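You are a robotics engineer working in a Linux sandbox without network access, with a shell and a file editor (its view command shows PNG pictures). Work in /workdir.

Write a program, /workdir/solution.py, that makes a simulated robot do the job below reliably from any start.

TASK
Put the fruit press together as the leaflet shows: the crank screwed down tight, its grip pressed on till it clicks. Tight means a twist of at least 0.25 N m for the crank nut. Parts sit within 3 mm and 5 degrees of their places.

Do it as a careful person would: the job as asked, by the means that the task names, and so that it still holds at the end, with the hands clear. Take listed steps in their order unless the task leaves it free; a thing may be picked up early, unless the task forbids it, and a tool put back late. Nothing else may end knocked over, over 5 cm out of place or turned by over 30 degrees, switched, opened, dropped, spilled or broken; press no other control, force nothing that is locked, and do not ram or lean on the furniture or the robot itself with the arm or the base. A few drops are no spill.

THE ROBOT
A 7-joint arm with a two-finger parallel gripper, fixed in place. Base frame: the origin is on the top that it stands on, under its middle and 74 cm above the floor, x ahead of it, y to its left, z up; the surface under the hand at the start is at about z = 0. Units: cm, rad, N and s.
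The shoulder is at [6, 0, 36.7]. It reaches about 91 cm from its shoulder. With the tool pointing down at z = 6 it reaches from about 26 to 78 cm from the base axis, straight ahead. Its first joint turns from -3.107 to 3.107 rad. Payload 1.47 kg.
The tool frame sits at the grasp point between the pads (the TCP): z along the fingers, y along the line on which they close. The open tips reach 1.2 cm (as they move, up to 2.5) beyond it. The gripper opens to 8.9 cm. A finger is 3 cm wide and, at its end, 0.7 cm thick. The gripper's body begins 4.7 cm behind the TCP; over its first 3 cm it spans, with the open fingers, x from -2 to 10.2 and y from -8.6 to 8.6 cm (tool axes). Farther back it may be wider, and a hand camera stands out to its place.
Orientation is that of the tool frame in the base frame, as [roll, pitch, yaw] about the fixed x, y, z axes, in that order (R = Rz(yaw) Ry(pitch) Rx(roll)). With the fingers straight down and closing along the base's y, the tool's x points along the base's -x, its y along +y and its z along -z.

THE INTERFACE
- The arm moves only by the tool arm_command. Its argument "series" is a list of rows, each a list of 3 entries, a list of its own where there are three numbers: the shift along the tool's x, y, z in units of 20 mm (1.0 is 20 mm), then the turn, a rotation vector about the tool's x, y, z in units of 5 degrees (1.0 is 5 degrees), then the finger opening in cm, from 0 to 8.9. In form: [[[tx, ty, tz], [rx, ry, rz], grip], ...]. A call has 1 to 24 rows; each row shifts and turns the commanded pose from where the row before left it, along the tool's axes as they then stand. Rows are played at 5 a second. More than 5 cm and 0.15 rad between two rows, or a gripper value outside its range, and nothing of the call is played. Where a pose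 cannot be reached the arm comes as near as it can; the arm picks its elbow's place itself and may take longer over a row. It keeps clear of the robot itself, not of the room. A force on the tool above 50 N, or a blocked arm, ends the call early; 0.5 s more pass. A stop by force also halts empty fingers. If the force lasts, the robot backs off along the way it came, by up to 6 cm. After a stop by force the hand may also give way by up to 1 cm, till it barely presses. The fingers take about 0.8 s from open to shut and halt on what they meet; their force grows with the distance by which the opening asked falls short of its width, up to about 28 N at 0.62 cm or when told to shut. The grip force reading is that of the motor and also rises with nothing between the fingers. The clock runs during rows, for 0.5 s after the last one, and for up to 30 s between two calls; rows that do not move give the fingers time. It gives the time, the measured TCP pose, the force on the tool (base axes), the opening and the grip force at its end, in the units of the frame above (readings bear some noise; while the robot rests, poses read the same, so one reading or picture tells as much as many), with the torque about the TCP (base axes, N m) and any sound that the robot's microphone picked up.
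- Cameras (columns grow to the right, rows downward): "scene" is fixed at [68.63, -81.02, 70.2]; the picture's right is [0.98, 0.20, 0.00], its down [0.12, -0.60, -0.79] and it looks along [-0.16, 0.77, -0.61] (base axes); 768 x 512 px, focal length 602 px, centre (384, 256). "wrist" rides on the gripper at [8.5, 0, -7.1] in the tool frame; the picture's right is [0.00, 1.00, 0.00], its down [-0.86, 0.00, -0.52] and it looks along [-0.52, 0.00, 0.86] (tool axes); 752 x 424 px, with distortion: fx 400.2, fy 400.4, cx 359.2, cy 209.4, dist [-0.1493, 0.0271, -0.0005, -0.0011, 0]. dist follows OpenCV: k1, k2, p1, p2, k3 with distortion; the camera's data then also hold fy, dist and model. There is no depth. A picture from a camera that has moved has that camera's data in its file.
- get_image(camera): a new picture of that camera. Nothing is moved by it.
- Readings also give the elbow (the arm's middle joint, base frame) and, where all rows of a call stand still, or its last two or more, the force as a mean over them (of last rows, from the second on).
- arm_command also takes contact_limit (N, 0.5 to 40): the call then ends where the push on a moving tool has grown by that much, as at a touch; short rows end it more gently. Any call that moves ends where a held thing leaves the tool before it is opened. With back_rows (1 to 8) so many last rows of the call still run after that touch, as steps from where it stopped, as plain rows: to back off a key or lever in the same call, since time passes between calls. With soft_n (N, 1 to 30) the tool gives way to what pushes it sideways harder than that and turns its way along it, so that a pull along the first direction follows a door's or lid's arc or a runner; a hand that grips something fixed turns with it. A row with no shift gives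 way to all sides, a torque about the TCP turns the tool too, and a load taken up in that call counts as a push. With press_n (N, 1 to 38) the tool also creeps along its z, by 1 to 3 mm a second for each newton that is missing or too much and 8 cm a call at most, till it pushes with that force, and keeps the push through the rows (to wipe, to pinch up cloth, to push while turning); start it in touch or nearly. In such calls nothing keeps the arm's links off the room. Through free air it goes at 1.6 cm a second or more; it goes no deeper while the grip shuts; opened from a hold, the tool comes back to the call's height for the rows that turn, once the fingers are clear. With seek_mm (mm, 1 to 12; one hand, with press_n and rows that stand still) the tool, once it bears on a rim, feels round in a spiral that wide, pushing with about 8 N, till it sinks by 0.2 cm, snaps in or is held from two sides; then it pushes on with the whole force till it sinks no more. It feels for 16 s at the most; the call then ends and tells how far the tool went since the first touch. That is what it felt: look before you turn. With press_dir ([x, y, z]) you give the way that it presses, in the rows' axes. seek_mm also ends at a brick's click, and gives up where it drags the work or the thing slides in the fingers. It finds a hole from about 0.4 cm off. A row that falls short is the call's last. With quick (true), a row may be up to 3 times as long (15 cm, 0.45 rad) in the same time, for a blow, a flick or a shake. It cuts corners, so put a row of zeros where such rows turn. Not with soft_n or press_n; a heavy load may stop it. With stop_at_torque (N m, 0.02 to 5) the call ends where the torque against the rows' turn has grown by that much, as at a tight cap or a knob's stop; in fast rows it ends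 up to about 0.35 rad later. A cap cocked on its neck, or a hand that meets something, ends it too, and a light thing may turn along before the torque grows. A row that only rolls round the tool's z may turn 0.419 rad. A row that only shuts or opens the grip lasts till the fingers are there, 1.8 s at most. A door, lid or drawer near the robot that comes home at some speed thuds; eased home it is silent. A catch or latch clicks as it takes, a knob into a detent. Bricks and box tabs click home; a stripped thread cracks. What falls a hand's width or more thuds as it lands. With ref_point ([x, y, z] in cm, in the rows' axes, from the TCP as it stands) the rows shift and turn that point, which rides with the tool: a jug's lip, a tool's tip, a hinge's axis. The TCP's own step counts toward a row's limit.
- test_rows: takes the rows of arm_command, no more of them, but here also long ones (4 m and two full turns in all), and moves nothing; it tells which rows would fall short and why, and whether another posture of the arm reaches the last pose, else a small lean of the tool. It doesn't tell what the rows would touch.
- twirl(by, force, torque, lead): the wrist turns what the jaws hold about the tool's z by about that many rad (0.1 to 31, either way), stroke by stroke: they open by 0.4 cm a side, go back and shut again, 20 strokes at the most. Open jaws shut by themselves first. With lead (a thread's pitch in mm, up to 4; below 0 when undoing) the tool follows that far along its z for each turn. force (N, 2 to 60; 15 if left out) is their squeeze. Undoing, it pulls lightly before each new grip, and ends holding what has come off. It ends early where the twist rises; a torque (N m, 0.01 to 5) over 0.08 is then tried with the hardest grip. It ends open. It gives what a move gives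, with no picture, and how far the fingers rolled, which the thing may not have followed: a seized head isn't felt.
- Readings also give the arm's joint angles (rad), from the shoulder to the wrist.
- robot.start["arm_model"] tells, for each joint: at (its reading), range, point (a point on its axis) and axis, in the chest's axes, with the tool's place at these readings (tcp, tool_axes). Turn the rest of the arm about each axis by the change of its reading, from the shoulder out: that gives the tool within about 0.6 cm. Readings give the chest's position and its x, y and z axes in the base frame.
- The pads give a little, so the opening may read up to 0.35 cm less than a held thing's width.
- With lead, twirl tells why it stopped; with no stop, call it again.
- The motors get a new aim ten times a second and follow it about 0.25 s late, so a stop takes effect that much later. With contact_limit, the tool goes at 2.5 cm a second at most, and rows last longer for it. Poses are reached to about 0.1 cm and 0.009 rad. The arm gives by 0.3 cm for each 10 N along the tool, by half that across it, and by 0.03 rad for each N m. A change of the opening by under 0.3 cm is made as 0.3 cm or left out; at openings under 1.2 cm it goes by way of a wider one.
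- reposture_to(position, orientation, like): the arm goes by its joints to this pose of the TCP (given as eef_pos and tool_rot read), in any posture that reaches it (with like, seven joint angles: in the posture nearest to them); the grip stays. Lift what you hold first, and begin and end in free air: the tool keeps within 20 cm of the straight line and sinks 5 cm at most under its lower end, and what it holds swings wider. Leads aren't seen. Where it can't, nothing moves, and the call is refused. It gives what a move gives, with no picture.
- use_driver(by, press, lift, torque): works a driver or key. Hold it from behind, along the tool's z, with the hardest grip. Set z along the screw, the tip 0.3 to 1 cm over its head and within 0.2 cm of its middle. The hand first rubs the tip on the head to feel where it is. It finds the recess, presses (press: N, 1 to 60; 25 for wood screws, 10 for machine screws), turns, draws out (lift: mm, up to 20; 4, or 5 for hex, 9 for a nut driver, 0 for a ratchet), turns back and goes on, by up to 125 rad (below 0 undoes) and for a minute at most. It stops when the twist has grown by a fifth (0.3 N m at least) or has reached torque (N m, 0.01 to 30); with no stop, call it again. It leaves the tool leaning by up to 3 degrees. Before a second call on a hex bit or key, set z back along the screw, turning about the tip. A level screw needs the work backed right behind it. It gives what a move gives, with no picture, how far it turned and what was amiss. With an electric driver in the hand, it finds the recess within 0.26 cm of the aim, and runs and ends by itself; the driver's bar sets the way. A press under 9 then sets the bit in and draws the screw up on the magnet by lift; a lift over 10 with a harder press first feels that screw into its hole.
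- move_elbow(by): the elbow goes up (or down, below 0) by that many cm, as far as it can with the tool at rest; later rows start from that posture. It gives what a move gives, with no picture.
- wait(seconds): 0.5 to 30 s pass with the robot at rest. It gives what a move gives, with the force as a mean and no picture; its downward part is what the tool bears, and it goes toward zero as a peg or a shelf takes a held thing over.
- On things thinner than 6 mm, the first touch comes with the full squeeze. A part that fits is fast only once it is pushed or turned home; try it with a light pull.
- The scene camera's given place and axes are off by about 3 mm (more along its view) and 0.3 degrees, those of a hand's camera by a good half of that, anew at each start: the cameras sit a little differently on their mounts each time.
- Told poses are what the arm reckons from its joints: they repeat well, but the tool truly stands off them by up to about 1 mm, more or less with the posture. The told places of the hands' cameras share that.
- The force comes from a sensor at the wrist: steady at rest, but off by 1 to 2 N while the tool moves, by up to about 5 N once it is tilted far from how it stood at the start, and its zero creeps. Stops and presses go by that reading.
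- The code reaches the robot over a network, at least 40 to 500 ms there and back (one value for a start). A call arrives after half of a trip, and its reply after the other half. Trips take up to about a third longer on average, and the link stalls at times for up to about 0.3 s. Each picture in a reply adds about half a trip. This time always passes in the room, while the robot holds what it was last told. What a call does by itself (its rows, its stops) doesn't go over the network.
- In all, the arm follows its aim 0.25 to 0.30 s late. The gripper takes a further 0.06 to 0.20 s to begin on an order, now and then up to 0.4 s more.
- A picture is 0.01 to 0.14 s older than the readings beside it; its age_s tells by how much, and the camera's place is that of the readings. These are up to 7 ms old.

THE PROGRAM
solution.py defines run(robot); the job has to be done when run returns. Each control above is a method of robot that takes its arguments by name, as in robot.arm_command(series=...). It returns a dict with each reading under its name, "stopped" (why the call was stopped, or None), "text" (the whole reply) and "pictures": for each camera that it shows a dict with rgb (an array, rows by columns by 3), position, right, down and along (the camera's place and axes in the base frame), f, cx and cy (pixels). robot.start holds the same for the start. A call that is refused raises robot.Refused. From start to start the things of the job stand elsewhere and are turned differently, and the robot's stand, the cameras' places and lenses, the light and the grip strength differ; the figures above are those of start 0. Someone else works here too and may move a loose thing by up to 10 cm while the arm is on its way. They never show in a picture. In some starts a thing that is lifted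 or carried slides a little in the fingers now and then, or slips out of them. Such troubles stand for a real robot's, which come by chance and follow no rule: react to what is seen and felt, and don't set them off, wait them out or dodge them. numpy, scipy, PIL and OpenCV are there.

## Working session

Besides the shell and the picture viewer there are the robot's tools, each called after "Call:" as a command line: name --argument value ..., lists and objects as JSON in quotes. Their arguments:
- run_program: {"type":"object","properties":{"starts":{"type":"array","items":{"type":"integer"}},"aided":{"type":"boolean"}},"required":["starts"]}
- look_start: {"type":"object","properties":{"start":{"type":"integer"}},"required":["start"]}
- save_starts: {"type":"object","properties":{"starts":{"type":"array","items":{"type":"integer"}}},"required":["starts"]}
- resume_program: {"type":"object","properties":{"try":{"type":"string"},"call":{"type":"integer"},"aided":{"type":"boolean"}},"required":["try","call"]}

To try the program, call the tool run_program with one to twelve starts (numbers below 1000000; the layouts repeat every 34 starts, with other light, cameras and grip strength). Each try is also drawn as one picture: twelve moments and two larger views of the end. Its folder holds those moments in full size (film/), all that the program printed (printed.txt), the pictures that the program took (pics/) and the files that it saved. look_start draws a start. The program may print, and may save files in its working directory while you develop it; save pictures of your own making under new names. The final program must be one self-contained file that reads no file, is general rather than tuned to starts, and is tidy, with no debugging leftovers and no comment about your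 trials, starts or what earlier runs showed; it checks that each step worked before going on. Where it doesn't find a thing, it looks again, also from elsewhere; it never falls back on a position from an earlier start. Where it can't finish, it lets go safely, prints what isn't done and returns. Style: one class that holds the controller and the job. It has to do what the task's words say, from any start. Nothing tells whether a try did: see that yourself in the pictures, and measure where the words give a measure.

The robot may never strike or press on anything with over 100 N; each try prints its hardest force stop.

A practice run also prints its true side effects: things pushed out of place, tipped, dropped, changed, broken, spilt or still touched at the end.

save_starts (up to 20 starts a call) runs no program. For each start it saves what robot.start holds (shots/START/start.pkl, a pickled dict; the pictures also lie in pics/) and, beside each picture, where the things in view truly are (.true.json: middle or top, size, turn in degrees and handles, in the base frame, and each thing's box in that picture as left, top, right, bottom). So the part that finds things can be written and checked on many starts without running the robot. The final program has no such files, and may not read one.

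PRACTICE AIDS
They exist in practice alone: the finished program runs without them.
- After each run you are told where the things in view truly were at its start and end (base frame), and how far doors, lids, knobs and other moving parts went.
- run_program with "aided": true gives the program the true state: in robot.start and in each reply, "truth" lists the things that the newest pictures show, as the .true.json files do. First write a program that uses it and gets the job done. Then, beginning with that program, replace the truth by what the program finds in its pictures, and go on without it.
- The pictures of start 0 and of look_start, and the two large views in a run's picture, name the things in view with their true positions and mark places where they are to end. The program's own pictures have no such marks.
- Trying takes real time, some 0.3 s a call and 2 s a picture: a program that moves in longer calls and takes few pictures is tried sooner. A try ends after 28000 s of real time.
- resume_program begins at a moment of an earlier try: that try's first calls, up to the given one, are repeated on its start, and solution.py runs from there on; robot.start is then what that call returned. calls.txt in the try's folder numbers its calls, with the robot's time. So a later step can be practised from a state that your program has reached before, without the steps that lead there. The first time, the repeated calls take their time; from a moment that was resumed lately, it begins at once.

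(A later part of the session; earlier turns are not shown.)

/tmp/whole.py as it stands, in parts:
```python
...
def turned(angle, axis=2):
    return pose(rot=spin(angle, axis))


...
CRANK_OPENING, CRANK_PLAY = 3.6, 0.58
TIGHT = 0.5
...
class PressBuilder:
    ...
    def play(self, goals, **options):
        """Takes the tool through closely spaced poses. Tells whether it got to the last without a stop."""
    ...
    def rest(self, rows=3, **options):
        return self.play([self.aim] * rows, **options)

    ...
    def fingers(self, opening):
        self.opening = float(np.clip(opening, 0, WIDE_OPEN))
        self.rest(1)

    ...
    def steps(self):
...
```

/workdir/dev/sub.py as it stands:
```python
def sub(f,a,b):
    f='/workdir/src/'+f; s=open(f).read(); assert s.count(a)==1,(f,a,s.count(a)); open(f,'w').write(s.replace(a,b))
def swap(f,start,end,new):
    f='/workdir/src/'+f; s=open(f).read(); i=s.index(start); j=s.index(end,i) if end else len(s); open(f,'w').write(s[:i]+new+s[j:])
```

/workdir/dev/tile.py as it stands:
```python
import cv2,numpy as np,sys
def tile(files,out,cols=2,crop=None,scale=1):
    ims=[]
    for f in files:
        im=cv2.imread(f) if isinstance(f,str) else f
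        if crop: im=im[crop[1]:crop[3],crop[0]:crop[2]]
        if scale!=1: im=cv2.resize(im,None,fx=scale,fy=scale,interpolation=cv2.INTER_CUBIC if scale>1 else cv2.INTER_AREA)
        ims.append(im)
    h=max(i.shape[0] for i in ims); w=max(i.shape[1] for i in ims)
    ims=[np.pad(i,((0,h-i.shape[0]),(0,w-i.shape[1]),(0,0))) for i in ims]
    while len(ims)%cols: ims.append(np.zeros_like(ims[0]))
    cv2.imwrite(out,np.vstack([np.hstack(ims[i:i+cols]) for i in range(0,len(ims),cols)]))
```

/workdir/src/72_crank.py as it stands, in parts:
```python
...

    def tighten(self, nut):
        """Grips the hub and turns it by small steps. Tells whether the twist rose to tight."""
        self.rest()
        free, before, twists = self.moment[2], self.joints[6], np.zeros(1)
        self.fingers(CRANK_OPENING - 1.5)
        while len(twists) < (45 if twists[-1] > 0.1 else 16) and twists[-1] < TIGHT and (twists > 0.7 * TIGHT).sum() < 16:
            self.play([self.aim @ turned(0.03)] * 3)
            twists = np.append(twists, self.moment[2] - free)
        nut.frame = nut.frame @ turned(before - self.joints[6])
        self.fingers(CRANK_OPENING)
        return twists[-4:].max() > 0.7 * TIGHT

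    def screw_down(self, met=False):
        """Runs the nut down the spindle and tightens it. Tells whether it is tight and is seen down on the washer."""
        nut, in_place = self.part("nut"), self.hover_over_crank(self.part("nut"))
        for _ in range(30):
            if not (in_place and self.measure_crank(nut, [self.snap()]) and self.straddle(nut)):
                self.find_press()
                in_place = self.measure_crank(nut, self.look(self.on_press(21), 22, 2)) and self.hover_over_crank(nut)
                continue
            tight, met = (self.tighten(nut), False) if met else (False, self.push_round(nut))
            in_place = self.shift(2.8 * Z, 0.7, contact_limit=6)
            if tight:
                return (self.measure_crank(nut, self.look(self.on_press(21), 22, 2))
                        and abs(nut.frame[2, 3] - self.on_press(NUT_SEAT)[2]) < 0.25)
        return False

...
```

```bash
cd /workdir && cat src/70_job.py src/80_build.py src/99_run.py; cat dev/sub.py dev/sum.sh dev/odd.sh; sed -n 1,177p src/35_parts.py | head -150
```

```text
    # Putting the parts on

    def covered(self, thing):
        """Whether another loose thing lies on it."""
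        rising = apply(thing.frame, PARTS[thing.kind].core) + np.arange(0.6, 3.1, 0.3)[:, None, None] * Z
        return distances(rising, bulk_of(other for other in self.loose if other is not thing)).min() < 0

    def candidates(self, kind):
        """The loose things of a kind, those that are easiest to take first."""
        def effort(thing):
            standing = abs(thing.frame[2, 2]) > 0.9
            return (3 * self.covered(thing) - 2 * thing.quality - 0.2 * middle(thing)[2] + 1.5 * thing.tries
                    + (0 if standing else 0.5 * min(self.grasp_cost(thing, thing.frame), 5)))

        things = [thing for thing in self.loose if thing.kind == kind]
        return sorted(things, key=effort) if len(things) > 1 else things

    def choose(self, kind, wanted=None):
        """Takes a close look at the most promising part of a kind. Gives the things of that kind seen there."""
        things = self.candidates(kind)
        if self.missing(kind) > (self.unseen.get(kind, 0) if things and things[0].tries < 4 else 0):
            self.search(kind)
            things = self.candidates(kind)
        if not things:
            return []
        first = wanted or things[0]
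        centre = middle(first)
        self.inspect(centre, 14 if first.tries else 12, 25, 2 if first.quality > 0.75 and not first.tries else 3)
        self.unseen[kind] = min(self.missing(kind), self.unseen.get(kind, 0))
        sure = []
        for thing in self.candidates(kind):
            if norm(middle(thing) - centre) < (2 if wanted else 9):
                if thing.quality > 0.6 or thing.tries > 1:
                    sure.append(thing)
                else:
                    thing.tries += 1
        return [thing for thing in sure if not self.covered(thing)] or sure

    def blocker(self, kind, seat):
        """A loose thing that lies in a part's seat or over it, or None."""
        way = shifted(seat + np.zeros((24, 1, 1)), np.arange(24)[:, None] * 0.7 * Z)
        cloud = balls(np.vstack([PARTS[kind].skin, PARTS[kind].core]), 0)
        return next((thing for thing in self.loose if clearance(cloud, way, bulk_of([thing])).min() < 0.05), None)

    def move_away(self, thing):
        """Takes a thing to a place where it is easier to grasp. Tells whether that could be tried."""
        for places, mouth in self.resting_places(thing):
            plan = self.plan_transfer(thing, places)
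            if plan:
                thing.tries += 1
                if self.take(plan):
                    self.set_down(places, mouth)
                return True
        return False

    def fetch(self, things, goals):
        """Takes one of the things in a grasp that fits one of the goals. If there is none, it moves something so
        that a later try can."""
        graspable = [thing for thing in things if thing.tries % 3 < 2]
        for thing in graspable:
            plan = self.plan_transfer(thing, goals)
            if plan:
                thing.tries += 1
                return self.take(plan)
        if things and not any(self.move_away(thing) for thing in graspable):
            for thing in things:
                thing.tries += 1
            neighbours = [other for other in self.loose if 0 < norm(middle(other) - middle(things[0])) < 9]
            if not any(self.slide(thing) for thing in things):
                any(self.move_away(other) or self.slide(other) for other in neighbours)
        return False

    def sits(self, thing, seat):
        """Whether a thing lies as it does in its seat."""
        return (norm(middle(thing) - middle(new_thing(thing.kind, seat))) < 0.28
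                and angle_between(thing.frame[:3, 2] * np.sign(thing.frame[2, 2] * seat[2, 2]), seat[:3, 2]) < 4.5 * DEG)

    def seen_in(self, thing, seat, views):
        """Whether the pictures show a thing in its seat. The thing keeps the frame that they show."""
        thing.frame = seat
        frame, (share, found) = self.remeasure(thing, views, (8, 6, 4, 3, 2, 2, 1.5), stiffness(0.3, 0.05))
        thing.frame, thing.quality = frame, share @ found / (share.sum() + 1e-6)
        return share.sum() > 0.2 and thing.quality > 0.5 and self.sits(thing, seat)

    def accept(self, thing, seat):
        self.forget(thing)
        thing.frame = seat
        self.built.append(thing)
        return True

    def confirm(self, thing, seat):
        """Looks whether a thing that was let go is in its seat, and presses it down if it stands too high."""
        if self.seen_in(thing, seat, [self.snap()]):
            return self.accept(thing, seat)
        for _ in range(3):
            if self.seen_in(thing, seat, self.look(middle(thing), 25, 2)):
                return self.accept(thing, seat)
            offset = middle(thing) - middle(new_thing(thing.kind, seat))
            if thing.quality < 0.5 or norm(offset[:2]) > 0.4 or offset[2] < 0.15:
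                break
            self.press_on(thing, max(top_points(thing), key=lambda point: point[2]), 10)
        return False

    def put_in(self, seats, mouth):
        """Puts the held part into its seat and lets go. Tells whether it is then seen there."""
        for _ in range(3):
            visit = self.bring_over(self.pan @ seats, mouth + 0.8)
            if visit and (self.insert(visit.seat, mouth) or self.holding() and self.height_over(visit.seat) < mouth - 0.9):
                return self.confirm(self.let_go(visit.opening), visit.frame)
        return False

    def fit_part(self, kind, seats, mouth, put=None, tries=14):
        """Brings a part to its seat; the seats are the frames, in the pan's axes, at which it sits there."""
        for _ in range(tries):
            blocker = self.blocker(kind, self.pan @ seats[0])
            things = self.choose(blocker.kind, blocker) if blocker else self.choose(kind)
            if things and things[0].kind != kind:
                self.fetch(things, seats[:0])
            elif things and put is None and self.sits(things[0], self.pan @ seats[0]):
                return self.accept(things[0], self.pan @ seats[0])
            elif blocker or not self.blocker(kind, self.pan @ seats[0]):
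                if self.fetch(things, self.pan @ seats) and (put or self.put_in)(seats, mouth):
                    return True
            self.put_aside()
        return False

    def fit_staves(self, slots):
        """Stands a stave in each of the slots, first in those on the arm's side, which leave the hand least room."""
        for _ in range(4):
            seats = [stave_seats(slot[None]) for slot in sorted(slots, key=lambda slot: norm((self.pan @ slot)[:3, 3] - SHOULDER))]
            seats = [s for s in seats if not any(self.sits(thing, self.pan @ s[0]) for thing in self.built)]
            if not seats:
                return True
            if sum(self.fit_part("stave", s, TENON) for s in seats) == 0:
                return False
            self.review()
        return False

    def review(self):
        """Looks over the press and gives up parts that are no longer in their seats. Tells whether all are."""
        views, gone = self.look(self.on_press(12), 30, 3), []
        for thing in self.built:
            share, found = self.remeasure(thing, views, (4, 3, 2, 2), stiffness(0.08, 0.02))[1]
            gone += [thing] * bool(share.sum() > 0.8 and share @ found < 0.35 * share.sum())
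        for thing in gone:
            self.give_up(thing)
        return not gone

    def part(self, kind):
        """The part of a kind that is on the press, or None."""
        return next((thing for thing in self.built if thing.kind == kind), None)

    def fit_round_part(self, kind, height, mouth_height):
        return self.part(kind) or self.fit_part(kind, pose(height * Z) @ around(24), mouth_height - height)

    def fit_ring(self):
        """Puts the ring on the staves; any stave that comes out meanwhile is put back first."""
        for _ in range(4):
            if self.fit_staves(PAN_SLOTS) and self.fit_part("ring", pose(RING_SEAT * Z) @ around(8), TENON, tries=4):
                return True
            self.review()
        return False

    # The whole job

    def steps(self):
        return [("finding the press", self.find_workplace),
                ("finding the parts", self.survey),
                ("the first four staves", lambda: self.fit_staves(PAN_SLOTS[:4])),
                ("the other four staves", lambda: self.fit_staves(PAN_SLOTS)),
                ("the ring", self.fit_ring),
                ("the plunger", lambda: self.fit_round_part("plunger", PAN_FLOOR, SPINDLE_TOP)),
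                ("the spacer", lambda: self.fit_round_part("spacer", SPACER_SEAT, SPINDLE_TOP)),
                ("the washer", lambda: self.fit_round_part("washer", WASHER_SEAT, SPINDLE_TOP)),
                ("the crank nut", self.fit_nut),
                ("the grip", self.fit_grip),
                ("checking that the crank is still tight", lambda: self.screw_down(met=True)),
                ("the last look over all parts", self.review)]

    def attempt(self, step):
        """Runs a step, and runs it again if a call in it is refused or a calculation breaks down."""
        for _ in range(4):
            try:
                self.put_aside()
                return step()
            except (self.robot.Refused, ArithmeticError, LookupError, ValueError, AttributeError, TypeError) as error:
                print("Starting the step again after:", repr(error))
                self.aim = self.tool
        return False

    def build(self):
        """Does the steps in their order, up to the first that fails, and leaves the hand empty and clear."""
        steps = self.steps()
        while steps and self.attempt(steps[0][1]):
            steps.pop(0)
        self.attempt(self.step_back)
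        print("Not done: " + ", ".join(name for name, _ in steps) if steps else "The press is put together.")

    def step_back(self):
        if self.board is not None:
            self.get_clear()
            self.shift(min(max(40 - self.tool[2, 3], 0), 8) * Z, contact_limit=10)

def run(robot):
    PressBuilder(robot).build()
def sub(f,a,b):
    f='/workdir/src/'+f; s=open(f).read(); assert s.count(a)==1,(f,a,s.count(a)); open(f,'w').write(s.replace(a,b))
def swap(f,start,end,new):
    f='/workdir/src/'+f; s=open(f).read(); i=s.index(start); j=s.index(end,i) if end else len(s); open(f,'w').write(s[:i]+new+s[j:])
#!/bin/bash
# sum.sh run-number : one block per start
for d in /workdir/runs/$1_*; do n=$(basename $d); l=$d/log.txt
echo "$n $(grep -h '^Not done\|put together' $d/printed.txt | cut -c1-60) | $(grep '^END' $l | cut -d'[' -f1) steps@$(grep '=== STEP' $l | awk '{printf "%s ",$5}')| lost $(grep -c 'left the tool' $l) thud $(grep -c thud $l) search $(grep -c '^ *search' $l) slide $(grep -c '^ *slide' $l) takeF $(grep -c '^ *take.*False' $l) insF $(grep -c '^ *insert.*False' $l) confF $(grep -c '^ *confirm.*False' $l) seek $(grep -c seek_mm $l) setdown $(grep -c '^ *set_down' $l) laydown $(grep -c '^ *lay_down' $l) findpress $(grep -c '^ *find_press' $l) trav $(grep -c 'TRAVEL FAILED' $l) crash $(grep -c '^CRASH' $l) warn $(grep -c '^WARNING' $l)"
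done
#!/bin/bash
# odd.sh run [from to] : the log without the routine lines
/workdir/dev/show.sh $1 | awk -v a=${2:-0} -v b=${3:-99999} '{ if (match($0,/\[c [0-9]+/)) c=substr($0,RSTART+3,RLENGTH-3)+0; if (c>=a && c<=b) print }' | grep -v "^ *refused\|^ *sink\|^ *press \[\|measure_held.*True\|^ *close_on.*True\|^ *sight.*-> \[\|^ *let_go\|^ *put_aside\|^ *bring_over.*visit\|^ *seen_in True\|^ *confirm.*True\|^ *insert.*True\|^ *crank True\|^ *push_round.*False\|^ *plan_transfer.*-> \|^ *inspect\|call.*press_n.*None | \[\]\|^ *touch.*-> \[" | sed 's/ cpu [0-9]*//; s/<bound.*>>//; s/; the commanded pose.*|/ |/' | cut -c1-${W:-170}
# ------------------------------------------------------------------------------------------------- parts
# A stave has its origin in its middle, x along its width and z along its length. The other parts have theirs in
# the middle of the face that goes down on the press, with z up; the nut's x points to its pin.


def euler_grid(yaws, pitches, rolls):
    """Rotations about z, then the new x, then the new z, for all combinations of angles in degrees."""
    yaw, pitch, roll = (grid(yaws, pitches, rolls) * DEG).T
    return spin(yaw, 2) @ spin(pitch, 0) @ spin(roll, 2)


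def axis_grid(tilts, rolls=(0,)):
    """Rotations that tilt a round part by the given angles, in all directions."""
    rings = [euler_grid(np.arange(0, 360, 360 / max(1, round(24 * np.sin(tilt * DEG)))), [tilt], rolls) for tilt in tilts]
    return np.concatenate(rings)


PAD_CORNER, PAD_TIP, PAD_MIDDLE = (1.5, 0), (0, 0), (0, 1.5)


def pinch(point, pad, down, along, tilt, width, cost):
    """Two grasps, half a turn apart. The fingers point down, the hand leans along by the tilt (degrees), and
    the point lies between the pads at the given place on them (sideways, back from the tip)."""
    cosine, sine = np.cos(tilt * DEG), np.sin(tilt * DEG)
    approach, sideways = down * cosine - along * sine, down * sine + along * cosine
    place = point - pad[0] * sideways + (pad[1] - tip_reach(width)) * approach
    return [(pose(place, np.column_stack([x, np.cross(approach, x), approach])), width, cost) for x in (sideways, -sideways)]


def stave_grasps():
    """By the edges from over a face, by the faces from over an end, and by the faces from over an edge."""
    out = []
    for tilt, depth, at in grid((0, 15, 30, 40, 50), (1.1, 0.38, 0.12), (3.1, 1.6, 0, -1.5)):
        cost = np.interp(depth, (0.12, 0.38, 1.1), (1.5, 0.3, 0)) + 0.1 * (3 - at) + max(tilt - 30, 0) / 30
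        out += pinch(depth * Y + at * Z, PAD_CORNER, Y, Z, tilt, 3.3, cost)
    for tilt in (15, 30, 40, 50):
        out += pinch(0.38 * Y + 4.05 * Z, PAD_CORNER, Y, Z, tilt, 2.4, 2.5 + max(tilt - 30, 0) / 30)
    for side, tilt, depth in grid((1, -1), (0, 12, 20, 28, 36, 45, 55), (2.7, 2.0)):
        out += pinch((5.25 - depth) * Z, PAD_TIP, -Z, side * X, tilt, 1.0, tilt / 60 + (2.7 - depth))
    for tilt, depth, at in grid((0, 30, 45), (1.4, 0.6), (3.5, 1.5)):
        out += pinch(depth * X + at * Z, PAD_CORNER, X, Z, tilt, 1.0, 2.4 - depth)
    return out


def ring_grasps():
    """By the band. On the press the hand has to lean, so that its links pass the spindle."""
    out = []
    for angle, side, tilt, height in grid((0, np.pi / 8), (1, -1), (0, 14, 18), (0.12, 0.35)):
        along, sine = side * heading(angle + np.pi / 2), np.sin(tilt * DEG)
        out += pinch(5.58 * heading(angle) - 0.85 * sine * along + (height + 1.5 * sine) * Z, PAD_TIP, -Z, along, tilt,
                     2.58, tilt / 8 + 4 * height)
    return out


def ring_pieces():
    sector = np.vstack([radius * heading([-0.27, 0, 0.27]) + z * Z for radius in (4.8, 6.8) for z in (0.03, 1.17)])
    return [solid(corners) for corners in apply(around(12), sector)]


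def round_grasps(width, upright, on_side=()):
    """Grasps across a round part: (height, place on the pad, tilt, cost) for one that stands, with tilts over
    90 degrees for one that is upside down, and (height, depth, tilt, cost) for one that lies."""
    out = []
    for height, pad, tilt, cost in upright:
        down, tilt = (-Z, tilt) if tilt < 90 else (Z, 180 - tilt)
        beyond = min(1.5, 0.2 / np.tan(max(tilt, 1) * DEG)) if pad == PAD_CORNER else 0
        out += pinch(height * Z + beyond * X, pad, down, X, tilt, width, cost)
    for height, depth, tilt, cost in on_side:
        out += pinch(height * Z - depth * X, PAD_CORNER, -X, Z if tilt >= 0 else -Z, abs(tilt), width, cost)
    return out


def endwise_grasps(length, depth):
    """Grasps by the ends of a round part that lies; they serve to take it out of a corner."""
    return sum((pinch(length / 2 * Z - depth * X + min(1.5, 0.1 / np.tan(max(tilt, 1) * DEG)) * side * Y, PAD_CORNER, -X,
                      side * Y, tilt, length, 2 + tilt / 40) for side, tilt in grid((1, -1), (0, 15, 30, 45))), [])


def lying(height, tilt):
    """The frame of a round part that lies on its side, with its x upward."""
    return pose(height * Z, spin(tilt * DEG, 0) @ spin(np.pi / 2, 2))


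def nut_grasps():
    """By the bar from either side, and by the hub from either end."""
    out = []
    for a, b, tilt, depth in grid((1, -1), (1, -1), (0, 12, 24, 36), (0.9, 0.5)):
        slant = (depth - 1.5 * np.sin(tilt * DEG)) * np.tan(tilt * DEG)
        out += pinch(np.array([3.62 - b * slant, a * (depth - 0.9 * np.sin(tilt * DEG)), 1.905]), PAD_TIP, a * Y, b * X, tilt,
                     1.05, tilt / 30 + 2 * (0.9 - depth))
    for b, tilt in grid((1, -1), (0, 20, 40)):
        out += pinch((0.2 + 1.5 * np.sin(tilt * DEG)) * Z, PAD_TIP, -Z, b * X, tilt, 3.0, tilt / 30)
        out += pinch((2.3 - 1.5 * np.sin(tilt * DEG)) * Z, PAD_TIP, Z, b * X, tilt, 3.0, tilt / 30)
    return out


def around(count):
    return turned(np.arange(count) * 2 * np.pi / count)


def either_way_up(height):
    return np.concatenate([around(24), around(24) @ pose(height * Z, spin(np.pi, 0))])


def describe(colour, model, bulk, rests, grasps, likenesses, stances, count=1, screens=None):
    """A kind of part: its shape for pictures, its bulk for clearances, the ways it may lie, its grasps, the turns
    that leave it as it is, and the ways to set it down for a new grasp."""
    low, high = model.points.min(0), model.points.max(0)
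    inside = grid(*[spaced(a, b, 0.2) for a, b in zip(low, high)])
    depth = -distances(inside, bulk)
    core = inside[depth > min(0.38, 0.7 * depth.max())]
    core = np.vstack([core[norm(core - core.mean(0)).argmin()], core[spread_out(core, 19)]])
    grasps = [(frame, width, cost) for frame, width, cost in grasps
              if clearance(np.vstack([body_balls(width), finger_balls(width + 0.8)]), frame, bulk) > 0.1]
    frames, widths, costs = map(np.array, zip(*grasps))
    return Record(colour=colour, shape=model, bulk=bulk, rests=rests, grasps=frames, widths=widths, costs=costs,
                  likenesses=likenesses, stances=stances, count=count, screens=screens or model.solids, core=core,
                  middle=(low + high) / 2, skin=model.points[spread_out(model.points, 90)], reach=norm(high - low) / 2)


TENON, STAVE_BODY = 1.5, 7.5
PIN, PIN_TOP, GRIP_HEIGHT, PITCH = np.array([6.15, 0, 0]), 4.48, 4.2, 0.175
CRANK_BAR = ((-3.35, 7.12), (-0.63, 0.63), (1.38, 2.43))
GRIP_SEAT = pose(PIN + CRANK_BAR[2][1] * Z)
UPRIGHT = pose()
PARTS = {
    "ring": describe(
        "red", shape([lathe([(6.87, 0), (6.87, 1.2)], 64)], slot_lines(2.56, 1.16, 1.2), 0.37),
        [drum(6.87, (0, 1.2), 4.54)], axis_grid((0, 8, 16, 26), (0, 15, 30)), ring_grasps(), around(8), [UPRIGHT],
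        screens=ring_pieces()),
    "plunger": describe(
        "oak", shape([lathe([(4.35, 0), (4.35, 1.2)], 48), lathe([(1.6, 1.1), (1.6, 11.2)])], circle(0.68, 11.2), 0.37),
        [drum(4.35, (0, 1.2)), drum(1.6, (0, 11.2))], axis_grid((0, 10, 20, 60, 75, 90, 105, 180)),
        round_grasps(3.2, [(h, PAD_MIDDLE, t, t / 90 + h - 9.3) for h in (9.3, 10.2) for t in (0, 20, 35, 50, 65)],
                     [(9.3, 1.4, t, 1.5) for t in (20, 45)]), around(24), [UPRIGHT]),
    "spacer": describe(
        "brown", shape([bevelled_disc(2.38, 3, 0.1)], circle(0.68, 3) + circle(0.68, 0, -Z)),
        [drum(2.4, (0, 3))], axis_grid((0, 15, 30, 90)),
        round_grasps(4.8, [(h, PAD_CORNER, t, t / 60 + h / 2) for h in (0.4, 1.3) for t in (0, 15, 30, 45, 55, 66)],
                     [(1.5, 1.7, t, 0.5) for t in (25, 45)]) + endwise_grasps(3.0, 1.5),
        either_way_up(3), [UPRIGHT, lying(2.38, 90)]),
    "nut": describe(
        "iron", shape([lathe([(1.5, 0), (1.5, 2.52)]), bevelled_box(CRANK_BAR, 0.14), lathe([(0.36, 2.3), (0.36, PIN_TOP)], 24, PIN)],
                      circle(0.62, 2.52) + circle(0.62, 0, -Z), 0.25),
        [drum(1.5, (0, 2.52)), block(*CRANK_BAR), drum(0.36, (2.4, PIN_TOP), centre=PIN[:2])],
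        np.concatenate([euler_grid(range(0, 360, 10), [90], (-20, -6, 8, 172, 186, 200)),
                        euler_grid(range(0, 360, 10), (0, 45, 135, 180), (0, 180))]),
        nut_grasps(), around(1), [pose(1.48 * Z, spin(side * np.pi / 2, 0) @ spin(-side * 0.1, 2)) for side in (1, -1)]),
    "washer": describe(
        "brass", shape([bevelled_disc(1.7, 0.8, 0.07)], circle(0.73, 0.8) + circle(0.73, 0, -Z), 0.2),
```

```bash
cd /workdir && cat dev/spy.py | head -120; grep -h "twists" runs/038_start1[89]/log.txt runs/038_start2[0-5]/log.txt | cut -c1-260
```

```text
import pickle,time,os,functools
np.set_printoptions(precision=2,suppress=True,linewidth=200)
_print=print; _log=open('log.txt','w',buffering=1)
def log(*a): _print(*a,file=_log)
class Spy:
    def __init__(s,r): s.r=r; s.start=r.start; s.Refused=r.Refused; s.n=0; s.truth=None; s.pics=0; s.clock=0; s.joints=np.array(r.start['joint angles'])
    def __getattr__(s,n):
        f=getattr(s.r,n)
        def g(**k):
            s.n+=1
            try: out=f(**k)
            except s.r.Refused as e: s.n-=1; log("   REFUSED" if n!='reposture_to' else '   refused',s.n,n,str(e)[:22],s.joints,k.get('like') and np.array(k['like'])); raise
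            s.clock=out.get('clock',s.clock); s.joints=np.array(out.get('joint angles',s.joints))
            if out.get('truth'): s.truth=out['truth']
            if n=='get_image': s.pics+=1
            if out.get('stopped') or 'out of reach' in out.get('text','') or 'heard' in out.get('text','') or 'press_n' in k or 'soft_n' in k or n=='twirl' or 'sound' in out.get('text','').lower():
                extra=[l[:110] for l in out['text'].split('\n') if not l.startswith(('clock','eef_pos','tool_rot','wrist_force','moment','gripper_width','grasp_force','joint','elbow','chest','mean force','stopped','truth','stops so far','joints allow'))]
                if not('contact_limit' in k and 'changed by as much' in str(out.get('stopped'))) or extra: log('   call',s.n,n,{a:b for a,b in k.items() if a in('contact_limit','press_n','soft_n','seek_mm','stop_at_torque','by')},'F',np.array(out['wrist_force']),'M',np.array(out['moment']),'w',out['gripper_width'],'|',str(out.get('stopped'))[:90],'|',extra[:3])
            if n=='reposture_to':
                d=np.abs(np.array(out['joint angles'])-k['like']).max()
                if d>.3 and abs(k['like'][1])>.1: log('   posture off',s.n,np.array(k['like']),np.array(out['joint angles']))
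            return out
        return g
def brief(x,b):
    if isinstance(x,Record):
        if hasattr(x,'pick'): return 'plan(%s g%d w%.1f c%.1f tilt %.0f/%.0f open %.1f/%.1f)'%(x.thing.kind,x.grasp,PARTS[x.thing.kind].widths[x.grasp],x.cost,angle_between(x.pick.tool[:3,2],-Z)/DEG,angle_between(x.put.tool[:3,2],-Z)/DEG,x.pick.opening,x.put.opening)
        if hasattr(x,'kind') and hasattr(x,'frame'): return '%s%s t%.0f q%.2f'%(x.kind,apply(inverse(b.board),middle(x)[None])[0],angle_between(x.frame[:3,2],Z)/DEG,getattr(x,'quality',0))
        if hasattr(x,'shift'): return 'touch(%s tilt %.0f shift %s)'%('PUSH' if getattr(x,'pushing',0) else '',angle_between(x.tool[:3,2],-Z)/DEG,x.shift@b.board[:3,:3])
        if hasattr(x,'back'): return 'visit(tilt %.0f open %.1f)'%(angle_between(x.tool[:3,2],-Z)/DEG,x.opening)
        return 'rec'
    if isinstance(x,np.ndarray): return str(x) if x.size<7 else 'arr'
    if isinstance(x,(list,tuple)): return '[%d]'%len(x)
    return '%.2f'%x if isinstance(x,float) else str(x)
_depth=[0]
def trace(name,after=None):
    f=getattr(PressBuilder,name)
    @functools.wraps(f)
    def g(b,*a,**k):
        t=time.process_time(); n=b.robot.n; old=b.held and b.held.in_hand; _depth[0]+=1
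        try: out=f(b,*a,**k)
        finally: _depth[0]-=1
        log(' '*_depth[0]+'%s(%s) -> %s [calls %d-%d pic %d cpu %.0f]'%(name,', '.join(brief(x,b) for x in a),brief(out,b),n+1,b.robot.n,b.robot.pics,time.process_time()-t),after(b,old) if after else '')
        return out
    setattr(PressBuilder,name,g)
def held_info(b,old):
    if b.held is None: return 'nothing held'
    d=difference(b.held.in_hand,old) if old is not None else np.zeros(6)
    return 'q%.2f w%.2f moved %s %s'%(getattr(b.held,'quality',0),b.width,d[:3],d[3:]/DEG)
def where(b,old):
    if b.held is None: return ''
    f=inverse(b.board)@b.tool@b.held.in_hand
    return 'at %s F %s'%(f[:3,3],b.force)
def stock(b,old): return '' if not hasattr(b,'_stock') else b._stock
def save_state(b,tag):
    pickle.dump({k:v for k,v in b.__dict__.items() if k!='robot'},open('state_%s_%d.pkl'%(tag,b.robot.n),'wb'))
def load_state(robot,path):
    import glob
    b=PressBuilder.__new__(PressBuilder); b.__dict__.update(pickle.load(open(glob.glob(path)[0],'rb'))); b.robot=Spy(robot)
    if not hasattr(b,'pan'):
        b.pan=b.board; b.last_seen={}; b.furnish()
        for t in b.loose+b.built: t.tries=0
    for t in b.loose+b.built: t.sure=getattr(t,'sure',True)
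    b.unseen=getattr(b,'unseen',{}); b.slides=getattr(b,'slides',0); b.furnish(); b.clicked=getattr(b,'clicked',False); b.note(robot.start); b.aim=b.tool
    return b
def forces(b,old): return 'F %s M %s q7 %.2f'%(b.force,b.moment,b.joints[6])
for _n in ('take','plan_transfer','bring_over','let_go','set_down','lay_down','inspect','search','fit_part','put_aside','sight','close_on','slide','plan_slide','push','draw','touch','press_on','find_press','review','start_thread','confirm','push_round','tighten','screw_down','put_grip'): trace(_n)
trace('measure_held',held_info); trace('sink',where); trace('insert',where); trace('give_way',where)
_seen=PressBuilder.seen_in
def seen_in(b,thing,seat,views):
    o=_seen(b,thing,seat,views); d=difference(inverse(seat)@thing.frame,np.eye(4)); log(' '*_depth[0],'seen_in',o,len(views),d[:3],d[3:]/DEG,'q%.2f'%thing.quality); return o
PressBuilder.seen_in=seen_in
_fp=PressBuilder.fit_press
def fit_press(b,*a):
    o=_fp(b,*a); log(' '*_depth[0],'press',(inverse(b.board)@o[0])[:3,3]-(inverse(b.board)@b.pan)[:3,3],'share %.2f found %.2f'%o[1:]); return o
PressBuilder.fit_press=fit_press
_mc=PressBuilder.measure_crank
def measure_crank(b,nut,views):
    o=_mc(b,nut,views); f=inverse(b.pan)@nut.frame; log(' '*_depth[0],'crank',o,len(views),f[:3,3],'yaw %.0f'%(np.arctan2(f[1,0],f[0,0])/DEG),'call',b.robot.n); return o
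PressBuilder.measure_crank=measure_crank
_travel=PressBuilder.travel
def travel(b,*a):
    o=_travel(b,*a)
    if not o: log(' '*_depth[0],'TRAVEL FAILED',b.robot.n,b.joints,a[0],b.stopped[:50])
    return o
PressBuilder.travel=travel
_creep=PressBuilder.creep
def creep(b,goal,*a,**k):
    o=_creep(b,goal,*a,**k)
    if o>0 and b.held is None and b.opening>0: log(' '*_depth[0],'creep stop left %.2f at'%o,(inverse(b.board)@b.tool)[:3,3],'call',b.robot.n,b.force,b.stopped[:150])
    return o
PressBuilder.creep=creep
_tighten=PressBuilder.tighten
def tighten(b,nut):
    ms=[]; note=b.note
    def n(r): note(r); ms.append(b.moment[2])
    b.note=n
    try: return _tighten(b,nut)
    finally: del b.note; log('   twists',np.array(ms)-ms[0])
PressBuilder.tighten=tighten
   twists [ 0.    0.    0.11  0.13  0.19  0.19  0.15  0.12  0.11  0.08  0.    0.03  0.07  0.21  0.21  0.25  0.32  0.33  0.36  0.34  0.27  0.27  0.34  0.47  0.48  0.59 -0.01]
   twists [0.   0.01 0.19 0.17 0.14 0.15 0.13 0.11 0.04 0.05 0.04 0.17 0.3  0.34 0.32 0.41 0.34 0.29 0.32 0.25 0.46 0.46 0.5  0.  ]
   twists [0.   0.02 0.08 0.19 0.18 0.14 0.13 0.12 0.1  0.04 0.04 0.07 0.21 0.26 0.23 0.36 0.32 0.37 0.34 0.22 0.28 0.27 0.28 0.55 0.01]
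   twists [ 0.   -0.02  0.15  0.12  0.06  0.15  0.11  0.02 -0.01 -0.11  0.24  0.26  0.35  0.39  0.4   0.33  0.32  0.31  0.3   0.26  0.23  0.4   0.46  0.77  0.  ]
   twists [ 0.    0.06  0.08  0.16  0.2   0.22  0.19  0.18  0.13  0.13  0.08  0.05  0.01  0.02  0.19  0.24  0.27  0.29  0.33  0.32  0.32  0.26  0.28  0.31  0.36  0.31  0.55 -0.01]
   twists [ 0.   -0.01  0.17  0.16  0.15  0.1   0.08  0.04  0.04 -0.04  0.2   0.32  0.35  0.38  0.3   0.35  0.34  0.25  0.3   0.41  0.5   0.01]
   twists [0.   0.   0.07 0.1  0.11 0.16 0.22 0.18 0.18 0.16 0.15 0.11 0.08 0.04 0.1  0.21 0.24 0.22 0.36 0.37 0.33 0.3  0.3  0.31 0.3  0.49 0.39 0.42 0.55 0.01]
   twists [ 0.   -0.09  0.08  0.09  0.15  0.15  0.13 -0.03  0.06 -0.01  0.2   0.34  0.37  0.44  0.37  0.31  0.28  0.28  0.44  0.39  0.46  0.67 -0.01]
   twists [ 0.   -0.01  0.04  0.18  0.14  0.17  0.16  0.15  0.09  0.1   0.06  0.05  0.02  0.2   0.27  0.26  0.3   0.18  0.37  0.32  0.21  0.27  0.2   0.25  0.01  0.  ]
   twists [ 0.   -0.09  0.2   0.11  0.16  0.14  0.1   0.06 -0.03 -0.04  0.24  0.32  0.36  0.26  0.31  0.26 -0.01 -0.01]
   twists [ 0.   -0.1   0.16  0.15  0.14  0.12  0.07  0.04  0.    0.04  0.21  0.34  0.31  0.3   0.25  0.29  0.26  0.38  0.92 -0.01]
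   twists [ 0.    0.07  0.04  0.11  0.01  0.01  0.08  0.27  0.4   0.35  0.38  0.28  0.31  0.27  0.28  0.25  0.25  0.18  0.1  -0.01]
   twists [ 0.   -0.05  0.08  0.19  0.16  0.05  0.11  0.06 -0.07  0.01  0.24  0.31  0.38  0.27  0.3   0.27  0.24  0.64  0.  ]
   twists [ 0.   -0.07  0.03  0.04  0.12  0.17  0.17  0.15  0.08  0.06  0.06  0.02  0.02 -0.07  0.11  0.15  0.22  0.22  0.28  0.29  0.27  0.28  0.24  0.16  0.28  0.35  0.45  0.47  0.59  0.  ]
   twists [ 0.   -0.07  0.16  0.13  0.14  0.1   0.03  0.05  0.02 -0.05  0.06  0.18  0.24  0.38  0.25  0.34  0.32  0.21  0.21  0.29  0.45  0.45  0.45  0.67 -0.01]
   twists [ 0.   -0.06  0.02  0.14  0.12  0.13  0.19  0.1   0.12  0.08  0.12  0.06 -0.05  0.04  0.2   0.23  0.27  0.26  0.31  0.38  0.39  0.38  0.34  0.32  0.29  0.32  0.52 -0.01]
   twists [ 0.    0.1   0.19  0.13  0.09  0.12  0.09  0.07 -0.04  0.02  0.13  0.27  0.26  0.3   0.25  0.29  0.24  0.24  0.32  0.37  0.47  0.56  0.  ]
   twists [ 0.   -0.04 -0.1  -0.11 -0.04  0.06  0.06  0.1   0.16  0.21  0.2   0.16  0.14  0.12 -0.11  0.    0.08  0.  ]
   twists [ 0.    0.04  0.18  0.2   0.16  0.14  0.12  0.03 -0.04 -0.01 -0.02  0.29  0.34  0.36  0.37  0.33  0.29  0.37  0.45  0.44  0.57  0.  ]
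   twists [ 0.   -0.05  0.09  0.18  0.13  0.13  0.14 -0.01  0.08 -0.08  0.05  0.2   0.32  0.28  0.3   0.33  0.21  0.22  0.37  0.37  0.4   0.52  0.  ]
```

```bash
cd /workdir && cat dev/all.py dev/lib.py dev/t24.py; nproc; free -g
```

```text
import traceback,warnings
warnings.showwarning=lambda m,c,f,l,*a,**k: log('WARNING',m,l)
_attempt=PressBuilder.attempt
def attempt(b,step):
    b.step=getattr(b,'step',-1)+1; save_state(b,'s%d'%b.step); log('=== STEP',b.step,'call',b.robot.n,'clock',b.robot.clock)
    def logged():
        try: return step()
        except Exception: log('CRASH',traceback.format_exc()); raise
    return _attempt(b,logged)
PressBuilder.attempt=attempt
_choose=PressBuilder.choose
def choose(b,kind,*a):
    save_state(b,'c_'+kind); return _choose(b,kind,*a)
PressBuilder.choose=choose
def finish(b):
    b.build(); save_state(b,'end'); log('END',b.robot.n,b.robot.clock,[t.kind for t in b.built])
def run(robot): finish(PressBuilder(Spy(robot)))
def go_on(robot,path):
    b=load_state(robot,'/workdir/runs/'+path); k=b.step-(1 if '/state_s' in path else 0); first=b.step; b.step-=1
    steps=PressBuilder.steps; PressBuilder.steps=lambda s: steps(s)[first:]
    finish(b)
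import glob,os,pickle,sys,time,json
sys.path.insert(0,'/workdir/dev')
from tile import tile
_src=''.join(open(_f).read() for _f in sorted(glob.glob('/workdir/src/[0-9]*.py'))); open('/tmp/whole.py','w').write(_src)
exec(compile(_src,'/tmp/whole.py','exec'),globals())
np.set_printoptions(precision=3,suppress=True,linewidth=170)
def oldview(path):
    g,p,r=pickle.load(open(path+'.pkl','rb')); v=make_view(list(g['pictures'].values())[0])
    v.tool=pose(p,Rotation.from_euler('xyz',r).as_matrix()); return v
def draw(view,items,scale=2,crop=True,screens=(),pad=25):
    im=cv2.resize(view.rgb[:,:,::-1],None,fx=scale,fy=scale,interpolation=cv2.INTER_CUBIC); im=(255*(im/255.)**.75).astype(np.uint8); allp=[]
    for m,T in items:
        e=visible_edges(m,T,view,screens); allp.append(e.pixels)
        for p,c in zip((e.pixels+.5)*scale-.5,e.contour): cv2.circle(im,(int(p[0]*16),int(p[1]*16)),12,(0,255,0) if c else (255,255,0),-1,cv2.LINE_AA,4)
    allp=np.concatenate(allp) if allp else []
    if crop and len(allp):
        lo=np.maximum((allp.min(0)-pad)*scale,0).astype(int); hi=((allp.max(0)+pad)*scale).astype(int); im=im[lo[1]:hi[1],lo[0]:hi[0]]
    return im
def picview(path):
    j=json.load(open(path[:-4]+'.json')); j=j.get('camera',j) if 'position' not in j else j
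    j['rgb']=cv2.imread(path)[:,:,::-1].copy(); return make_view(j)
def load_survey(path):
    d=pickle.load(open(path,'rb'))
    for v in d['views']:
        v.rgb=cv2.imdecode(v.rgb,1); v.light=cv2.GaussianBlur(v.rgb.astype(np.float32)/255,(0,0),.7); v.maps={}; v.grain=np.median(norm((v.light[::4,2:]-v.light[::4,:-2])@TONES))/2
    return d
NAMES={'oak stave':'stave','slotted ring':'ring','pressing plunger':'plunger','spacer block':'spacer','thrust washer':'washer','crank nut':'nut','crank grip':'grip'}
def truth_of(s):
    T=json.load(open(f'/workdir/shots/{s%34}/pics/000_scene.true.json'))['things']; W=json.load(open(f'/workdir/shots/{s%34}/pics/000_wrist.true.json'))['things']
    T+=[w for w in W if not any(t['centre']==w['centre'] for t in T)]
    return [Record(kind=NAMES[t['name']],centre=np.array(t['centre']),yaw=t['yaw'],tilt=t['tilt']) for t in T if t['name'] in NAMES]
def room_of(D):
    r=TABLE+STAND+placed(BOARD_BULK+PAN_BULK+SURROUNDINGS,D['board'])
    return r+(placed(LEAFLET_BULK,D['leaflet']) if D['leaflet'] is not None else [])
def offline(path):
    b=PressBuilder.__new__(PressBuilder); b.__dict__.update(pickle.load(open(path,'rb')))
    for t in b.loose+b.built: t.sure=getattr(t,'sure',True)
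    b.slides=getattr(b,'slides',0)
    if b.board is not None: b.furnish()
    return b
def oldpic(b,path):
    j=json.load(open(path[:-4]+'.json')); j=j.get('camera',j) if 'position' not in j else j
    j['rgb']=cv2.imread(path)[:,:,::-1].copy(); return b.develop('wrist' if 'wrist' in path else 'scene',j)
def pic_of(run,call):
    calls=[int(l.split()[0]) for l in open(f'/workdir/runs/{run}/calls.txt') if 'get_image' in l]
    pics=sorted(glob.glob(f'/workdir/runs/{run}/pics/*.png'),key=lambda p:int(os.path.basename(p).split('_')[0]))
    k=max(i for i,c in enumerate(calls) if c<=call)
    return pics[len(pics)-len(calls)+k]
def views_in(b,run,last,n):
    P=sorted(glob.glob(f'/workdir/runs/{run}/pics/*.png'),key=lambda p:int(os.path.basename(p).split('_')[0]))
    P=[p for p in P if not os.path.basename(p).startswith('000_')]
    return [oldpic(b,p) for p in P[last-n:last]]
def onb(b,t): return '%s%s t%.0f q%.2f'%(t.kind,apply(inverse(b.board),middle(t)[None])[0].round(1),angle_between(t.frame[:3,2],Z)/DEG,t.quality)
exec(open('/workdir/dev/lib.py').read())
import re
rows=[]
for f in sorted(glob.glob('/workdir/runs/03[78]_*/log.txt')):
    for l in open(f):
        if 'refused' in l and 'reposture_to' in l:
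            a=[np.array(x.split(),float) for x in re.findall(r'\[([^\]]*)\]',l)]
            rows.append((f.split('/')[-2],int(l.split()[1]),l.split('reposture_to')[1][:23],a[0],a[1]))
def feats(j):
    c=link_balls(j); tool=tool_pose(j); cl=rough_hand_balls(5.5); hand=apply(tool,cl[:,:3])
    top=(norm(c[3:]-SHOULDER)-8-LINK_RADII[3:]); col=distances(c[3:],STAND[4:],20)-LINK_RADII[3:]
    up=(norm(c[6:,None]-c[None,:2])-LINK_RADII[:2]).min(1)-LINK_RADII[6:]
    pole=(distances(c,STAND[2:3],30)-LINK_RADII)
    hs=(distances(hand,STAND,20)-cl[:,3]); 
    return 'top %4.1f/%2d col %4.1f/%2d up %4.1f/%2d pole %4.1f hand %4.1f all %4.1f'%(top.min(),top.argmin()+3,col.min(),col.argmin()+3,up.min(),up.argmin()+6,pole.min(),hs.min(),arm_clearance(j,cl,STAND))
seen=set()
for r,c,why,a,g in rows:
    if np.abs(a-g).max()<0.16 and (r,c) not in seen:
        seen.add((r,c)); print(r[4:],c,a.round(1),feats(a),'|',feats(g))
print(len(rows),set(r[2] for r in rows))
2
               total        used        free      shared  buff/cache   available
Mem:               3           0           3           0           0           3
Swap:              0           0           0
```

```bash
cd /workdir && python3 - <<'E'
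exec(open('/workdir/dev/sub.py').read())
swap('72_crank.py','    def tighten(self, nut):','    def screw_down','''    def tighten(self, nut):
        """Grips the hub and turns it by small steps. The fingers slip round the hub till they bear on the bar, so the
        twist comes and goes at first. Tells whether it rose to tight, or stayed near that for long."""
        self.rest()
        free, before, twists, tight = self.moment[2], self.joints[6], np.zeros(1), False
        self.fingers(CRANK_OPENING - 1.5)
        while not tight and len(twists) < 60 and (len(twists) < 16 or twists[-12:].max() > 0.1):
            self.play([self.aim @ turned(0.03 if twists[-1] < 0.2 else 0.022)] * 3)
            twists = np.append(twists, self.moment[2] - free)
            tight = twists[-1] > TIGHT or (twists > 0.7 * TIGHT).sum() > 22
        nut.frame = nut.frame @ turned(before - self.joints[6])
        self.fingers(CRANK_OPENING)
        return tight

''')
E
grep -n "tighten\|crank \|screw_down\|push_round" runs/038_start18/log.txt | tail -20 | cut -c1-170; sed -n 150,177p src/35_parts.py; cat src/30_shapes.py | sed -n 1,81p | grep -n "def joined" -A14
```

```text
420: push_round(nut[ 1.71 -0.72 22.35] t0 q1.00) -> False [calls 1000-1002 pic 177 cpu 0] 
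421:  crank True 1 [-0.03 -0.02 20.12] yaw -50 call 1004
422: push_round(nut[-1.82  0.57 22.29] t0 q1.00) -> False [calls 1008-1010 pic 178 cpu 0] 
423:  crank True 1 [-0.04 -0.04 20.02] yaw 132 call 1012
424: push_round(nut[ 1.76 -0.61 22.19] t0 q1.00) -> False [calls 1016-1018 pic 179 cpu 0] 
425:  crank True 1 [-0.07 -0.06 19.93] yaw -46 call 1020
426: push_round(nut[-1.89  0.44 22.09] t0 q1.00) -> False [calls 1024-1026 pic 180 cpu 0] 
427:  crank True 1 [-0.03 -0.05 19.85] yaw 136 call 1028
429: push_round(nut[ 1.58  0.93 22.04] t0 q1.00) -> True [calls 1032-1034 pic 181 cpu 0] 
430:  crank True 1 [ 0.01 -0.04 19.82] yaw 13 call 1036
431: tighten(nut[ 1.71 -0.86 22.06] t0 q1.00) -> True [calls 1040-1066 pic 182 cpu 0] 
433:  crank True 2 [ 0.02 -0.01 19.82] yaw -1 call 1074
434:screw_down() -> True [calls 943-1074 pic 184 cpu 4] 
437: crank True 2 [ 0.03 -0.03 19.83] yaw -2 call 1080
454: crank True 2 [ 0.01 -0.03 19.82] yaw -1 call 1133
466: crank True 2 [ 0.05 -0.03 19.82] yaw -0 call 1164
470:  crank True 1 [ 0.02 -0.02 19.81] yaw 1 call 1178
471: tighten(nut[ 1.61 -1.03 22.06] t0 q1.00) -> True [calls 1182-1205 pic 201 cpu 0] 
473:  crank True 2 [-0.01 -0.03 19.8 ] yaw 173 call 1213
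474:screw_down() -> True [calls 1173-1213 pic 203 cpu 1] 
        "brass", shape([bevelled_disc(1.7, 0.8, 0.07)], circle(0.73, 0.8) + circle(0.73, 0, -Z), 0.2),
        [drum(1.7, (0, 0.8), 0.68)], axis_grid((0, 20, 40, 65, 90)),
        round_grasps(3.4, [(h, PAD_CORNER, t, t / 30 + 3 * h) for h in (0.12, 0.3) for t in (0, 10, 20, 32, 45, 56, 66)],
                     [(0.4, 1.2, t, 0.5) for t in (25, 45)]), either_way_up(0.8), [UPRIGHT]),
    "grip": describe(
        "brown", shape([lathe([(0.89, 0), (0.89, 2.23)]), lathe([(0.89, 2.13), (1.3, 2.7), (1.28, 3.8), (1.05, 4.12), (0.75, GRIP_HEIGHT)])],
                       circle(0.4, 0, -Z), 0.2),
        [drum(0.89, (0, 2.7)), drum(1.3, (2.4, GRIP_HEIGHT))], axis_grid((0, 55, 81, 105, 180)),
        round_grasps(2.6, [(2.2, PAD_CORNER, t, 0.0) for t in (0, 15)] + [(4.0, PAD_CORNER, t, 0.5) for t in (120, 135, 150)],
                     [(3.25, 1.05, t, 0.3 + abs(t - 50) / 40) for t in (-20, 0, 20, 35, 50, 62)])
        + endwise_grasps(GRIP_HEIGHT, 0.5), around(24), [UPRIGHT, lying(0.88, 81.5)]),
    "stave": describe(
        "oak", shape([grid((-1.65, 1.65), (-0.5, 0.5), (-3.75, 3.75)),
                      np.vstack([grid((-1.2, 1.2), (-0.5, 0.5), (-4.85, 4.85)), grid((-1, 1), (-0.3, 0.3), (-5.25, 5.25))])]),
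        [block((-1.65, 1.65), (-0.5, 0.5), (-3.75, 3.75)), block((-1.2, 1.2), (-0.5, 0.5), (-5.25, 5.25))],
        np.concatenate([euler_grid(range(0, 180, 10), (66, 78, 90, 102, 114), (-25, 0, 25)),
                        euler_grid(range(0, 180, 10), [90], (-55, 55, 90)), euler_grid(range(0, 180, 15), [0], [0]),
                        euler_grid(range(0, 360, 15), (25, 48), [0])]),
        stave_grasps(), np.array([UPRIGHT] + [turned(np.pi, axis) for axis in range(3)]),
        [pose(0.5 * Z, spin(np.pi / 2, 0))], 8),
}


def stave_seats(slots):
    """The frames of a stave that stands in any of the slots."""
    return (slots[:, None] @ pose(STAVE_BODY / 2 * Z) @ PARTS["stave"].likenesses).reshape(-1, 4, 4)


63:def joined(pieces):
64-    """One shape from several; each comes with the solids that hide things and with its frame."""
65-    turn = {name: np.vstack([getattr(model, name) @ frame[:3, :3].T for model, _, frame in pieces])
66-            for name in ("tangents", "n1", "n2")}
67-    keep = {name: np.concatenate([getattr(model, name) for model, _, _ in pieces]) for name in ("crease", "length")}
68-    return Record(points=np.vstack([apply(frame, model.points) for model, _, frame in pieces]), **turn, **keep,
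69-                  solids=[solid(apply(frame, body.corners)) for _, solids, frame in pieces for body in solids])
70-
71-
72-def spread_out(points, count):
73-    """The indices of some points that lie as far from each other as they can."""
74-    chosen, gaps = [], norm(points - points.mean(0))
75-    for k in range(min(count, len(points))):
76-        chosen.append(gaps.argmax())
77-        reach = norm(points - points[chosen[-1]])
```

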